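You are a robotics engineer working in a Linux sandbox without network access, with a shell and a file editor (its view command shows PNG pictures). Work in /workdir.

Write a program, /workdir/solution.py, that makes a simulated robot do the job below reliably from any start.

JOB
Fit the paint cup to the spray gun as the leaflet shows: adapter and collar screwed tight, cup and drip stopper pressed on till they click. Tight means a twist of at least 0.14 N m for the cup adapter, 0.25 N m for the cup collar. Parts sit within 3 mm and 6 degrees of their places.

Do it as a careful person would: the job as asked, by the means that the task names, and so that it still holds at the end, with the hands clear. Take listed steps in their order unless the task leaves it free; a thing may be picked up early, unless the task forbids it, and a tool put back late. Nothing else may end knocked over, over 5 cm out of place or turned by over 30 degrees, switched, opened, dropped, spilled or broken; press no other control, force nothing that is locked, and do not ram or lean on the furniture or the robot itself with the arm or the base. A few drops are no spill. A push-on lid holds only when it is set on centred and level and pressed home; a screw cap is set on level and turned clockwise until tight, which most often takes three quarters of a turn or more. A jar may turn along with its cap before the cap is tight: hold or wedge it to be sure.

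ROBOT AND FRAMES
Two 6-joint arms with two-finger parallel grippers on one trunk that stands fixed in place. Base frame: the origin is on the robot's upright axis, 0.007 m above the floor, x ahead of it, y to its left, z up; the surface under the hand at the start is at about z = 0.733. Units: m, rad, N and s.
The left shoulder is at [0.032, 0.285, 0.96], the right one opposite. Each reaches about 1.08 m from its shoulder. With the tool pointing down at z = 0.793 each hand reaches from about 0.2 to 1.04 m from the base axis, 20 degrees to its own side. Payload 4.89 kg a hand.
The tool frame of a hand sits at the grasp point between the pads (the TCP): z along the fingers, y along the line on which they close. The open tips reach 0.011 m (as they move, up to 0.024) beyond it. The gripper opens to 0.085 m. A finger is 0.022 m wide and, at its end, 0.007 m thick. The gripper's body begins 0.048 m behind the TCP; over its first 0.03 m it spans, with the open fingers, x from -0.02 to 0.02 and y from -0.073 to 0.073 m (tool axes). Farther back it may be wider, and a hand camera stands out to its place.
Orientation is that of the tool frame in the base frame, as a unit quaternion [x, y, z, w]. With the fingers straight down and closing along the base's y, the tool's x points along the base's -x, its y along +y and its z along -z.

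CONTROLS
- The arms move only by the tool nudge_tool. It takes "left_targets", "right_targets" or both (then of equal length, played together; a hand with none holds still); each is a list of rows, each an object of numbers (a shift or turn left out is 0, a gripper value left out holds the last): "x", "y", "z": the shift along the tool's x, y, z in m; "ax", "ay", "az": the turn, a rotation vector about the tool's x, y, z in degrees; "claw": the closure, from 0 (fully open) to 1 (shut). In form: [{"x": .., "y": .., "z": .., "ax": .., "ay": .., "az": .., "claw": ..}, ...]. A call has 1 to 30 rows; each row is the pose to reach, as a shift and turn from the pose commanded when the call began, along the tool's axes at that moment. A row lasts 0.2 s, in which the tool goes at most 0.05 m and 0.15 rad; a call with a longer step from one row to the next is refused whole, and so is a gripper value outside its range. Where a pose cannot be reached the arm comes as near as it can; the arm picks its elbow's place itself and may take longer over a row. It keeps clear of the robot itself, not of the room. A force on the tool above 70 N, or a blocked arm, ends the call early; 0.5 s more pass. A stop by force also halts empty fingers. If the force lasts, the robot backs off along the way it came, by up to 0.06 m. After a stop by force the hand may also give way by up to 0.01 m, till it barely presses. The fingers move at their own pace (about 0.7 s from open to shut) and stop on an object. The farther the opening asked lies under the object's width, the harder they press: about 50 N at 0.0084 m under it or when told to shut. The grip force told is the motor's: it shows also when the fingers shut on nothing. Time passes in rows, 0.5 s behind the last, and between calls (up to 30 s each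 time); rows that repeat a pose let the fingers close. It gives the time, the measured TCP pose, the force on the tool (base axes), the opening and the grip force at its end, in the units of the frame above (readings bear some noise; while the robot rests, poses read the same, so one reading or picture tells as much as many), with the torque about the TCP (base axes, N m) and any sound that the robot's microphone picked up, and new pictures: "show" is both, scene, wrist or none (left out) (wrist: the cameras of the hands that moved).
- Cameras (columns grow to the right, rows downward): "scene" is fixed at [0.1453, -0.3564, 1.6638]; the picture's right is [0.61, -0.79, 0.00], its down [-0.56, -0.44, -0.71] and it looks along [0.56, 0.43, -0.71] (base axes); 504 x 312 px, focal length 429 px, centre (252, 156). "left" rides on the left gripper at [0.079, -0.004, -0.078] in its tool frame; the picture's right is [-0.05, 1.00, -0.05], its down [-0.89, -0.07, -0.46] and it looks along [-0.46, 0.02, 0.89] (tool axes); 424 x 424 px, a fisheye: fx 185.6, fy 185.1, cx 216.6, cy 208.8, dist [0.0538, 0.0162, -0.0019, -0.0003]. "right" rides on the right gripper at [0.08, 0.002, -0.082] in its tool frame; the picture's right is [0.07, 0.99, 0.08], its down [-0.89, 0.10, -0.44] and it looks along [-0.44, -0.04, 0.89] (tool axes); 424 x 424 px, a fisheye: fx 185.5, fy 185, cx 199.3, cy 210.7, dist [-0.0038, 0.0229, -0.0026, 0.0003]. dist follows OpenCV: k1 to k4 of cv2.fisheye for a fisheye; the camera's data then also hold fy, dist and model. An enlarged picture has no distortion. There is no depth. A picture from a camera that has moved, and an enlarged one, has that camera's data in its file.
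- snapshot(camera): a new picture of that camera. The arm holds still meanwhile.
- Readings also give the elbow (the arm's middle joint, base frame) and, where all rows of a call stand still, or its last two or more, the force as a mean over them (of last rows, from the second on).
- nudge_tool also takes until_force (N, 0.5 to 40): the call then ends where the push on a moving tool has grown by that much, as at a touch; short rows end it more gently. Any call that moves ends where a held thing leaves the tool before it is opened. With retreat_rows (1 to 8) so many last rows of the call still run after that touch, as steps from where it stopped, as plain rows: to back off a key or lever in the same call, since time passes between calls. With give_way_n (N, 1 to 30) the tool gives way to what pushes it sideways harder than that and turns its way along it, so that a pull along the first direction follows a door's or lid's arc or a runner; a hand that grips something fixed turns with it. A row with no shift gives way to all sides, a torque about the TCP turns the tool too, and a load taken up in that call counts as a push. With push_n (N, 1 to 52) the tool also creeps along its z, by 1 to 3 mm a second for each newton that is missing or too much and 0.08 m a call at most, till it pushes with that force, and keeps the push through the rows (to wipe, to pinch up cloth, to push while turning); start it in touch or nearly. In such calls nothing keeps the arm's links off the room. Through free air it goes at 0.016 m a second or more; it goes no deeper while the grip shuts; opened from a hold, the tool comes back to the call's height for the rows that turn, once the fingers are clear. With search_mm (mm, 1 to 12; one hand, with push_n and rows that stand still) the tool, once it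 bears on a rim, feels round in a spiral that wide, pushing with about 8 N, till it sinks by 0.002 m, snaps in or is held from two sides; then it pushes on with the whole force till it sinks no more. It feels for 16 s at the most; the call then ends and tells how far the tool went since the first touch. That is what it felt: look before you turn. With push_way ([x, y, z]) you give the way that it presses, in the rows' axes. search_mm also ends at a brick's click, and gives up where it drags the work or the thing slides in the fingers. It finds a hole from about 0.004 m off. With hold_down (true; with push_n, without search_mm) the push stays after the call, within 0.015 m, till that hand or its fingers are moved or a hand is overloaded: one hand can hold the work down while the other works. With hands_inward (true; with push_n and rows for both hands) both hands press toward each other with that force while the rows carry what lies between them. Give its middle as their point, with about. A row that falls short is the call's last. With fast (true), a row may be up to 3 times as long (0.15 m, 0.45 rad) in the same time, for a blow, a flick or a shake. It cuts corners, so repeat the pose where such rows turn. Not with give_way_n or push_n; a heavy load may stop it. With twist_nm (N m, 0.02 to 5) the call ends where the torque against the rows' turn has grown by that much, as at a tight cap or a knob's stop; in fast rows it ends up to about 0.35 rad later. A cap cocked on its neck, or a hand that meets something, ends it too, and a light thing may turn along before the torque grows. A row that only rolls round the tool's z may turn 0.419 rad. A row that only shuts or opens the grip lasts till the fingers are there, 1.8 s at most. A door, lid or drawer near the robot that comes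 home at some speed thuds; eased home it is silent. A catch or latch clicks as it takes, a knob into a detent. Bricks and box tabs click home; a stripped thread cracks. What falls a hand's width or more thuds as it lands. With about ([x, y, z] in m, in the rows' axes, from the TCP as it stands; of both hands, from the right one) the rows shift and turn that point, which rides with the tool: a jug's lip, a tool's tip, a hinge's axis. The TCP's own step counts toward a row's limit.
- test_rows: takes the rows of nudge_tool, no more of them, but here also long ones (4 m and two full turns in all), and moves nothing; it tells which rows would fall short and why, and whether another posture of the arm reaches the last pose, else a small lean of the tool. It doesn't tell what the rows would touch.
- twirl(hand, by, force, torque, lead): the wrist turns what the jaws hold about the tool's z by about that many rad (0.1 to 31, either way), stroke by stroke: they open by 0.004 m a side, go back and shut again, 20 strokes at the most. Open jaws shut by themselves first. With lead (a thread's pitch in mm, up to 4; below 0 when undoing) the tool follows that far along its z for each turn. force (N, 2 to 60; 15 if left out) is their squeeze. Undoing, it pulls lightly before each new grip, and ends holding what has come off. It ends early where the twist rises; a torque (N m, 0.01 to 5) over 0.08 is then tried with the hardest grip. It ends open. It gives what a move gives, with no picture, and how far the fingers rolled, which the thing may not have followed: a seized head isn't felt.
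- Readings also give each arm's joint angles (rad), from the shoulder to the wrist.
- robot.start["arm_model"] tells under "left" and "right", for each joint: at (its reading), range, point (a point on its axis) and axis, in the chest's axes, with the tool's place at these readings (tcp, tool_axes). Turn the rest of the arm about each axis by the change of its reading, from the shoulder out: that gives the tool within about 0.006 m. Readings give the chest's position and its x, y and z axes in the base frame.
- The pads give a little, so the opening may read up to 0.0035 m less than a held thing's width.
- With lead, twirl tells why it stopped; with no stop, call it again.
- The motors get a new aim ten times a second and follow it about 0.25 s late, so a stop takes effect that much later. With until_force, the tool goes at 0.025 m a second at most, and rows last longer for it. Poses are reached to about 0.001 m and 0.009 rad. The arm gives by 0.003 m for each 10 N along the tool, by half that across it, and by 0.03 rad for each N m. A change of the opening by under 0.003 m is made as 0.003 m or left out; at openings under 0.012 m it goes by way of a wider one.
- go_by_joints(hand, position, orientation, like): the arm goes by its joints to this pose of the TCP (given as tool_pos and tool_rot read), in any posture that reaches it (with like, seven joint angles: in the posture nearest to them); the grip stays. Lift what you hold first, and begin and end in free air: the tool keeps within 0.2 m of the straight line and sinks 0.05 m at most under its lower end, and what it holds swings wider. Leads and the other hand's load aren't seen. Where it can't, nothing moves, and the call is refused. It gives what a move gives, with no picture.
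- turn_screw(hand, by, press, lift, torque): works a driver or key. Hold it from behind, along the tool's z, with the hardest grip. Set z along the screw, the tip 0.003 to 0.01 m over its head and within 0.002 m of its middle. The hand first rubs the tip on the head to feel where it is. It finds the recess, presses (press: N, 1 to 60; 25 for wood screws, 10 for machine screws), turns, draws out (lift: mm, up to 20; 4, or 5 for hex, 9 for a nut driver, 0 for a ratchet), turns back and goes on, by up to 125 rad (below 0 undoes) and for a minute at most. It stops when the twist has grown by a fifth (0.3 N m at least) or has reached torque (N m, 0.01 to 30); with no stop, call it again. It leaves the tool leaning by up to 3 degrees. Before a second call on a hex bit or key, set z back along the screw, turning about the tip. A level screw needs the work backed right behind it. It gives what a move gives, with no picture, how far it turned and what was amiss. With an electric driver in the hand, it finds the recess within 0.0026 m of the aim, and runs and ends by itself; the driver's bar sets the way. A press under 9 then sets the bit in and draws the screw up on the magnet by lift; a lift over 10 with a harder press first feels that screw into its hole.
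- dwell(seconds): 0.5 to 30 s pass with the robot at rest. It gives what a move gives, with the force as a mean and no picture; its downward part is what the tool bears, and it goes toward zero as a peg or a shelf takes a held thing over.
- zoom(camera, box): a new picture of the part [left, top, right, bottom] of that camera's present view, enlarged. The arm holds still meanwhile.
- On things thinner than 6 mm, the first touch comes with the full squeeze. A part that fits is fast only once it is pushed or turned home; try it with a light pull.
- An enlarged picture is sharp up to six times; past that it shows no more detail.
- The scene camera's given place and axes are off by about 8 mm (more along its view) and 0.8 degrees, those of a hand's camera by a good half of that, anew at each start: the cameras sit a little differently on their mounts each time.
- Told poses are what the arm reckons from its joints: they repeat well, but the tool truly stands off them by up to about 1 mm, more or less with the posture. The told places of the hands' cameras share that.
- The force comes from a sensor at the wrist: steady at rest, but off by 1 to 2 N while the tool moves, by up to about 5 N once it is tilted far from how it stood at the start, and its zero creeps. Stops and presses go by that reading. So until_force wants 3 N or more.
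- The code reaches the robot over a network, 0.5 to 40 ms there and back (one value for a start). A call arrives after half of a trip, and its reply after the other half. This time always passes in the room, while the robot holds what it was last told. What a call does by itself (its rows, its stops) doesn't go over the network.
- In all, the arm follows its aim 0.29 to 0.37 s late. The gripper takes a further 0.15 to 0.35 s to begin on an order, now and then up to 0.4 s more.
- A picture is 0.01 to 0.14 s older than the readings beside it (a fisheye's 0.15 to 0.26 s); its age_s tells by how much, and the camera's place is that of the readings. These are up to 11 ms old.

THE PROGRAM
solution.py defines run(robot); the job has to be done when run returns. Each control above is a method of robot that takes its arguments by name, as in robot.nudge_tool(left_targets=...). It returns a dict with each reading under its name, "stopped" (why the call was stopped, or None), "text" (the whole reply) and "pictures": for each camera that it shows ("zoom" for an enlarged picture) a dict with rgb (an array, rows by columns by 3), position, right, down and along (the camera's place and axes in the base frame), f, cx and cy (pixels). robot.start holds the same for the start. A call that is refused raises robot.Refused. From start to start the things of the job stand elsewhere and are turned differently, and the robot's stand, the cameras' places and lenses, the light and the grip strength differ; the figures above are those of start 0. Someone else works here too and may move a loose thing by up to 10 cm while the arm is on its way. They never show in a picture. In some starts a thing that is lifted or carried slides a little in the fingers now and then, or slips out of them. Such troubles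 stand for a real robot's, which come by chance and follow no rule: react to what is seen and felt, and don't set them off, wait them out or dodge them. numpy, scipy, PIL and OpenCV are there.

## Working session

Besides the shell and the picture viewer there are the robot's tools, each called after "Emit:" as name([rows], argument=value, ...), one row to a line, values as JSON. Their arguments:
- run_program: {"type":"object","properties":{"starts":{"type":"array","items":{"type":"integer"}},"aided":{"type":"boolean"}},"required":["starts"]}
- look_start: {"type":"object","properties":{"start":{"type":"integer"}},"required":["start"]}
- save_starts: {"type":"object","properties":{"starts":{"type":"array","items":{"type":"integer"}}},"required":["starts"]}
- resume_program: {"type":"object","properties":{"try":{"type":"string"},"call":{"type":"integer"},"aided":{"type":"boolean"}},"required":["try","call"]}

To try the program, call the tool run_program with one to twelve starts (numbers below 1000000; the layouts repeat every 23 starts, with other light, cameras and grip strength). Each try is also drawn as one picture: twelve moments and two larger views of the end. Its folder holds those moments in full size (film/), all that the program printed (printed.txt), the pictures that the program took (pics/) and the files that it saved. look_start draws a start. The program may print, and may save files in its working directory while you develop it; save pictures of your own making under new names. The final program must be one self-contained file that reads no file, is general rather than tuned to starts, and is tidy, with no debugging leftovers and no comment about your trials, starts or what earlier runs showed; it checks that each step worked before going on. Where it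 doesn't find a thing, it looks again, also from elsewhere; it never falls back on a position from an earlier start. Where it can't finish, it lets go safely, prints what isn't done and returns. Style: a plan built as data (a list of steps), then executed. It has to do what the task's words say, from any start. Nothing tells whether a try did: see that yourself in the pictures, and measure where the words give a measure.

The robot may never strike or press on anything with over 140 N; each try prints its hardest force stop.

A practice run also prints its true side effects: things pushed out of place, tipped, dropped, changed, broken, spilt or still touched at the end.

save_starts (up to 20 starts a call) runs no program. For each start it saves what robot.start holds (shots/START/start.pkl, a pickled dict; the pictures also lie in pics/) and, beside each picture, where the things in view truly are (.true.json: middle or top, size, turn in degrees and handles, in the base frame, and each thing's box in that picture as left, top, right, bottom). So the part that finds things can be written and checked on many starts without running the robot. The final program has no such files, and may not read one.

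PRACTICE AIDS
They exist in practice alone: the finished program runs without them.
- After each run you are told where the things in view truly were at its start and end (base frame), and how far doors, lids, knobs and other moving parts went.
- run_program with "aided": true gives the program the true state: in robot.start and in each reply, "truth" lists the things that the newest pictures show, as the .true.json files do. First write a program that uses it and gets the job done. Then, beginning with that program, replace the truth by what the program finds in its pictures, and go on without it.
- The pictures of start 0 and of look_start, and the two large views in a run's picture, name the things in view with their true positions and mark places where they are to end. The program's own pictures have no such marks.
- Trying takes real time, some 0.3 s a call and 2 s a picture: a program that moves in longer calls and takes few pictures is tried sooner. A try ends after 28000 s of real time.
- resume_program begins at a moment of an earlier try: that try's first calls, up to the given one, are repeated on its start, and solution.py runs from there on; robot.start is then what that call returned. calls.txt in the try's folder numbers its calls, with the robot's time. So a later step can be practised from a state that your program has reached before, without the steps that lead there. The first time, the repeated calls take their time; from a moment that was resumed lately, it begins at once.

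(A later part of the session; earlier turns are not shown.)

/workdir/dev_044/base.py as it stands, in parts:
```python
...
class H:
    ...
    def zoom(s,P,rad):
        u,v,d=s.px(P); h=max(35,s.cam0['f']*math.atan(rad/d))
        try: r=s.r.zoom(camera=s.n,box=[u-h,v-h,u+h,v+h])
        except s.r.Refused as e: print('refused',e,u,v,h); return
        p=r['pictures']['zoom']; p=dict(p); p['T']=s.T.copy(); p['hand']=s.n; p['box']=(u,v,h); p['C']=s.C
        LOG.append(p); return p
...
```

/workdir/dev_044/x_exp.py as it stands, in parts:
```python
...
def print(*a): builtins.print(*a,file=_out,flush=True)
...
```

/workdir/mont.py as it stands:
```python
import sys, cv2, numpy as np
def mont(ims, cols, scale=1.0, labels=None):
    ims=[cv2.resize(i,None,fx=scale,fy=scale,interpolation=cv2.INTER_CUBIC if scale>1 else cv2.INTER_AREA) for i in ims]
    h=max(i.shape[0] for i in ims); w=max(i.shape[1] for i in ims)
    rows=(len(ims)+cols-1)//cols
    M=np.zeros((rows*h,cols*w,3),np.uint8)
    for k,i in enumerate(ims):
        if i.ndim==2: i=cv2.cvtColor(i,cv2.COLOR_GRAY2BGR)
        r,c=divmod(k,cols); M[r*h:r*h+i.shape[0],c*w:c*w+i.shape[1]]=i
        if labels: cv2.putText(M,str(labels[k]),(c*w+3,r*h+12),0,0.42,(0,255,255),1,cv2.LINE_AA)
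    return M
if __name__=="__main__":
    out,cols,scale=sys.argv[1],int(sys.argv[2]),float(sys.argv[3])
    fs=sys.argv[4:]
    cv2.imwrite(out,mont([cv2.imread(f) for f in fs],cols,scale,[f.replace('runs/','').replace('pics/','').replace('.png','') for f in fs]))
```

View /workdir/tmp/end46.png

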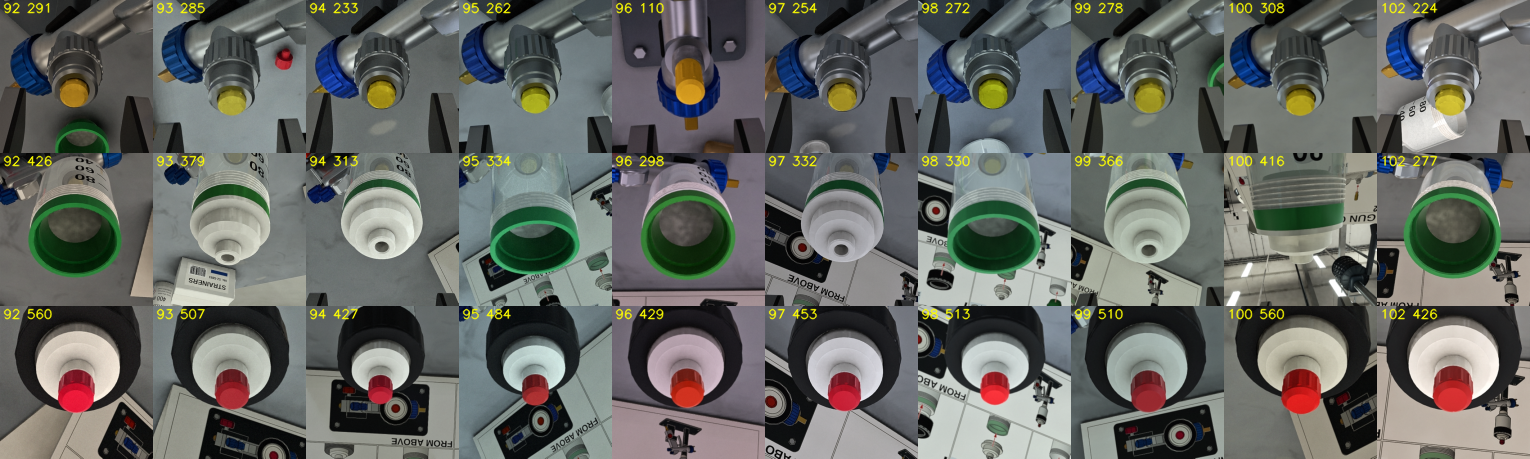

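View /workdir/runs/046_start101/film.png

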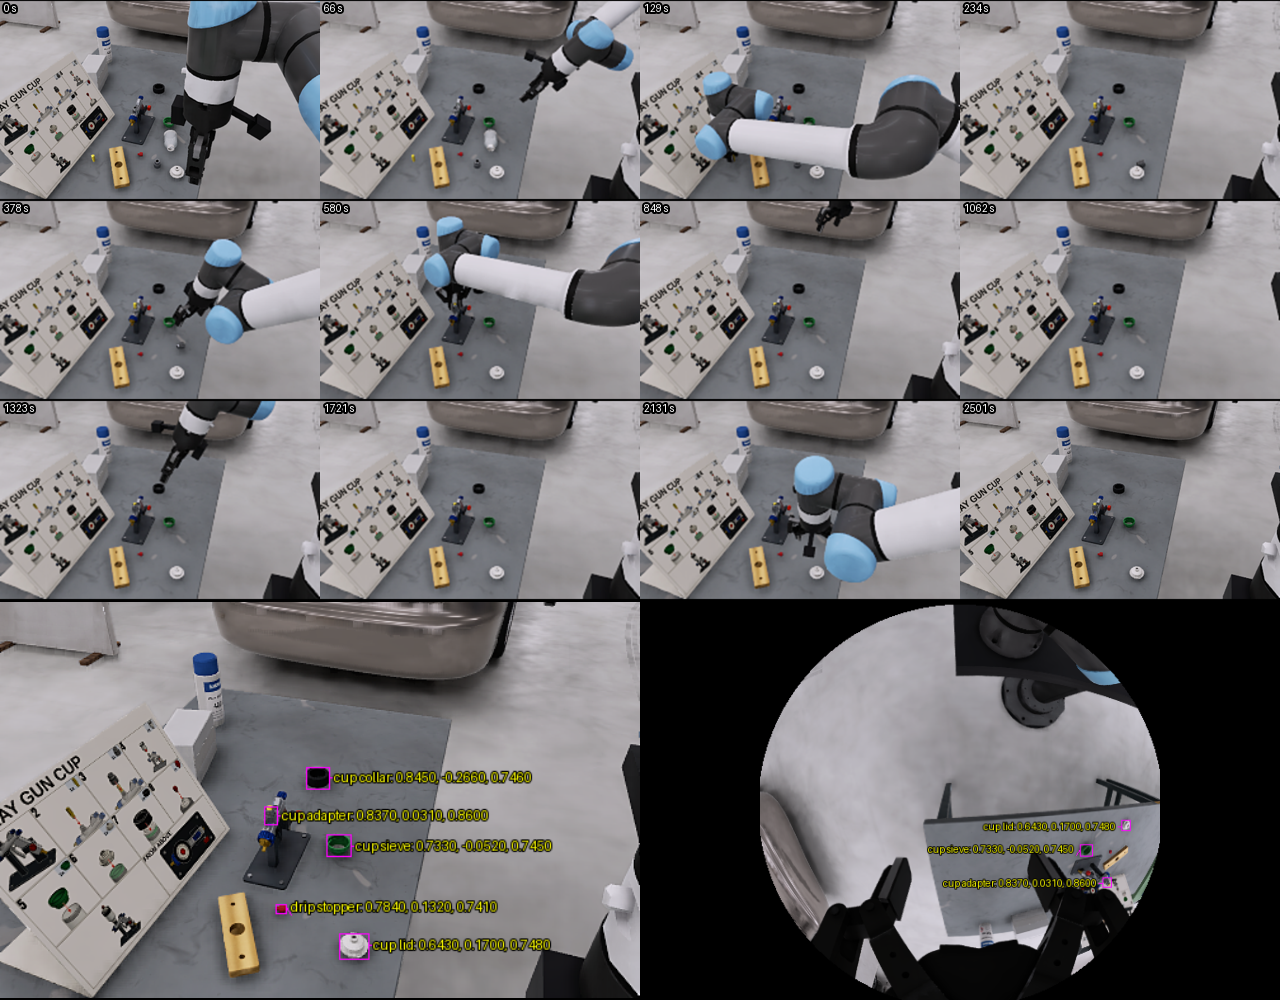

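```bash
cd /workdir; sed -n 84,125p runs/046_start101/calls.txt | awk '{printf "%s:%s%s ",$1,$2,substr($4,1,1)}'; echo; python3 - <<'E'
import glob,cv2,numpy as np
from mont import mont
fs=sorted(glob.glob('runs/046_start101/pics/*zoom.png'),key=lambda f:int(f.split('/')[-1].split('_')[0]))
z=[l.split() for l in open('runs/046_start101/calls.txt') if 'zoom' in l]
print(len(fs),len(z))
ims=[];lab=[]
for f,c in zip(fs,z):
    if 84<=int(c[0])<=126: ims.append(cv2.imread(f)); lab.append(f'c{c[0]} {c[1]}s')
cv2.imwrite('tmp/s101.png',mont(ims,6,0.55,lab))
E
```

```text
84:142.9n 85:144.8n 86:144.8z 87:149.6n 88:149.6z 89:153.3n 90:153.3z 91:160.8n 92:160.9z 93:163.8n 94:163.8z 95:165.6n 96:167.5n 97:169.9n 98:171.4n 99:173.3n 100:175.7n 101:175.7z 102:179.2n 103:179.2z 104:182.7n 105:182.8z 106:186.4n 107:186.4z 108:191.5n 109:191.5z 110:195.3n 111:195.3z 112:200.8n 113:200.9z 114:203.8n 115:203.8z 116:205.6n 117:207.0n 118:208.6n 119:210.5n 120:217.5n 121:219.6n 122:219.6z 123:219.6z 124:222.3n 125:222.3z 
507 507
```

View /workdir/tmp/s101.png

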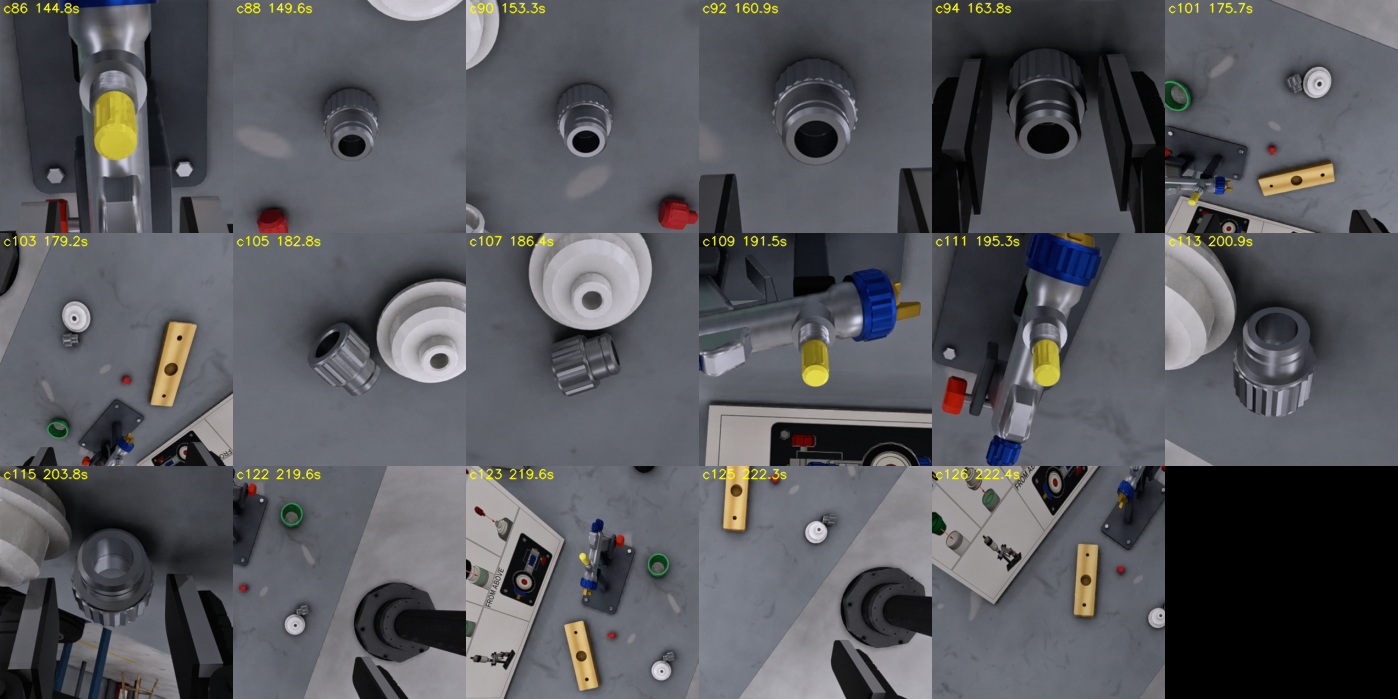

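```bash
cd /workdir; cat > solution.py <<'E'
def run(robot):
    def show(r):
        print(r["time"] if "time" in r else None, [(t["name"], t.get("centre") or t.get("middle")) for t in r.get("truth", []) if t["name"] in ("paint cup", "cup adapter")])
    print(robot.start["left_tool_pos"], robot.start["left_tool_rot"], robot.start["left_finger_gap"], [l for l in robot.start["text"].splitlines() if "heard" in l or "stopped" in l])
    for _ in range(3):
        show(robot.snapshot(camera="left")); show(robot.snapshot(camera="scene"))
        print([l for l in robot.dwell(seconds=1.0)["text"].splitlines() if "heard" in l])
E
```

```text
(no output)
```

Emit:
resume_program(try="046_start101", call=95, aided=true)

```text
start 101: the program ran to its end; ended at 170 s after 9 calls; force stops 0; side effects: cup adapter is still touched; picture: runs/047_start101/film.png
truly, at the start (base frame, m): inlet strainer middle [0.925, 0.204, 0.749], turned -34.0 degrees; cup sieve middle [0.733, -0.052, 0.745], turned -87.0 degrees; cup lid middle [0.643, 0.168, 0.748], turned -24.0 degrees; cup adapter middle [0.713, 0.158, 0.747], turned -82.0 degrees; paint cup middle [0.697, 0.056, 0.757], turned 107.0 degrees; cup collar middle [0.845, -0.266, 0.746], turned -179.0 degrees; drip stopper middle [0.784, 0.132, 0.741], turned 18.0 degrees
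truly, at the end (base frame, m): inlet strainer middle [0.837, 0.031, 0.863], turned -124.0 degrees; cup sieve middle [0.733, -0.052, 0.745], turned -87.0 degrees; cup lid middle [0.643, 0.168, 0.748], turned -24.0 degrees; cup adapter middle [0.713, 0.157, 0.747], turned -83.0 degrees; paint cup middle [0.697, 0.056, 0.757], turned 107.0 degrees; drip stopper middle [0.784, 0.132, 0.741], turned 18.0 degrees; cup holder middle [0.833, 0.202, 0.742], turned -58.0 degrees; leaflet middle [1.07, 0.163, 0.866], turned -93.0 degrees
[0.7132, 0.1573, 0.7586] [-0.131, 0.991, -0.001, 0.0] 0.0216 []
None [('cup adapter', [0.713, 0.157, 0.747]), ('paint cup', [0.697, 0.056, 0.757])]
None [('cup adapter', [0.713, 0.157, 0.747]), ('paint cup', [0.697, 0.056, 0.757])]
[]
None [('cup adapter', [0.713, 0.157, 0.747]), ('paint cup', [0.697, 0.056, 0.757])]
None [('cup adapter', [0.713, 0.157, 0.747]), ('paint cup', [0.697, 0.056, 0.757])]
[]
None [('cup adapter', [0.713, 0.157, 0.747]), ('paint cup', [0.697, 0.056, 0.757])]
None [('cup adapter', [0.713, 0.157, 0.747]), ('paint cup', [0.697, 0.056, 0.757])]
[]
```

Emit:
resume_program(try="046_start101", call=96, aided=true)

```text
start 101: the program ran to its end; ended at 172 s after 9 calls; force stops 0; side effects: cup adapter is still touched; picture: runs/048_start101/film.png
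truly, at the start (base frame, m): inlet strainer middle [0.925, 0.204, 0.749], turned -34.0 degrees; cup sieve middle [0.733, -0.052, 0.745], turned -87.0 degrees; cup lid middle [0.643, 0.168, 0.748], turned -24.0 degrees; cup adapter middle [0.713, 0.158, 0.747], turned -82.0 degrees; paint cup middle [0.697, 0.056, 0.757], turned 107.0 degrees; cup collar middle [0.845, -0.266, 0.746], turned -179.0 degrees; drip stopper middle [0.784, 0.132, 0.741], turned 18.0 degrees
truly, at the end (base frame, m): inlet strainer middle [0.837, 0.031, 0.863], turned -124.0 degrees; cup sieve middle [0.733, -0.052, 0.745], turned -87.0 degrees; cup lid middle [0.643, 0.168, 0.748], turned -24.0 degrees; cup adapter middle [0.713, 0.157, 0.797], turned -83.0 degrees; paint cup middle [0.697, 0.056, 0.757], turned 107.0 degrees; cup collar middle [0.845, -0.266, 0.746], turned -179.0 degrees; drip stopper middle [0.784, 0.132, 0.741], turned 18.0 degrees; cup holder middle [0.833, 0.202, 0.742], turned -58.0 degrees; leaflet middle [1.07, 0.163, 0.866], turned -93.0 degrees
[0.713, 0.1573, 0.8089] [-0.131, 0.991, 0.0, 0.0] 0.0216 []
None [('cup adapter', [0.713, 0.157, 0.797]), ('paint cup', [0.697, 0.056, 0.757])]
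None [('cup adapter', [0.713, 0.157, 0.797]), ('paint cup', [0.697, 0.056, 0.757])]
[]
None [('cup adapter', [0.713, 0.157, 0.797]), ('paint cup', [0.697, 0.056, 0.757])]
None [('cup adapter', [0.713, 0.157, 0.797]), ('paint cup', [0.697, 0.056, 0.757])]
[]
None [('cup adapter', [0.713, 0.157, 0.797]), ('paint cup', [0.697, 0.056, 0.757])]
None [('cup adapter', [0.713, 0.157, 0.797]), ('paint cup', [0.697, 0.056, 0.757])]
[]
```

Emit:
resume_program(try="046_start101", call=97, aided=true)

```text
start 101: the program ran to its end; ended at 178 s after 9 calls; force stops 0; side effects: cup adapter is still touched; picture: runs/049_start101/film.png
truly, at the start (base frame, m): inlet strainer middle [0.925, 0.204, 0.749], turned -34.0 degrees; cup sieve middle [0.733, -0.052, 0.745], turned -87.0 degrees; cup lid middle [0.643, 0.168, 0.748], turned -24.0 degrees; cup adapter middle [0.713, 0.158, 0.747], turned -82.0 degrees; paint cup middle [0.697, 0.056, 0.757], turned 107.0 degrees; cup collar middle [0.845, -0.266, 0.746], turned -179.0 degrees; drip stopper middle [0.784, 0.132, 0.741], turned 18.0 degrees
truly, at the end (base frame, m): inlet strainer middle [0.837, 0.031, 0.863], turned -124.0 degrees; cup sieve middle [0.733, -0.052, 0.745], turned -87.0 degrees; cup lid middle [0.643, 0.168, 0.748], turned -24.0 degrees; cup adapter middle [0.837, 0.031, 0.916], turned 167.0 degrees; paint cup middle [0.697, 0.056, 0.757], turned 107.0 degrees; cup collar middle [0.845, -0.266, 0.746], turned -179.0 degrees; drip stopper middle [0.784, 0.132, 0.741], turned 18.0 degrees; cup holder middle [0.833, 0.202, 0.742], turned -58.0 degrees; leaflet middle [1.07, 0.163, 0.866], turned -93.0 degrees; supply box middle [1.156, -0.232, 0.789], turned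 -78.0 degrees
[0.8371, 0.0308, 0.9275] [0.705, 0.709, 0.0, -0.001] 0.0212 []
None [('cup adapter', [0.837, 0.031, 0.916]), ('paint cup', [0.697, 0.056, 0.757])]
None [('cup adapter', [0.837, 0.031, 0.916]), ('paint cup', [0.697, 0.056, 0.757])]
[]
None [('cup adapter', [0.837, 0.031, 0.916]), ('paint cup', [0.697, 0.056, 0.757])]
None [('cup adapter', [0.837, 0.031, 0.916]), ('paint cup', [0.697, 0.056, 0.757])]
[]
None [('cup adapter', [0.837, 0.031, 0.916]), ('paint cup', [0.697, 0.056, 0.757])]
None [('cup adapter', [0.837, 0.031, 0.916]), ('paint cup', [0.697, 0.056, 0.757])]
[]
```

```bash
cd /workdir; cp solution.py tmp/peek.py; cp final_044.py solution.py; cmp solution.py runs/046_start102/solution.py && echo restored
```

```text
restored
```

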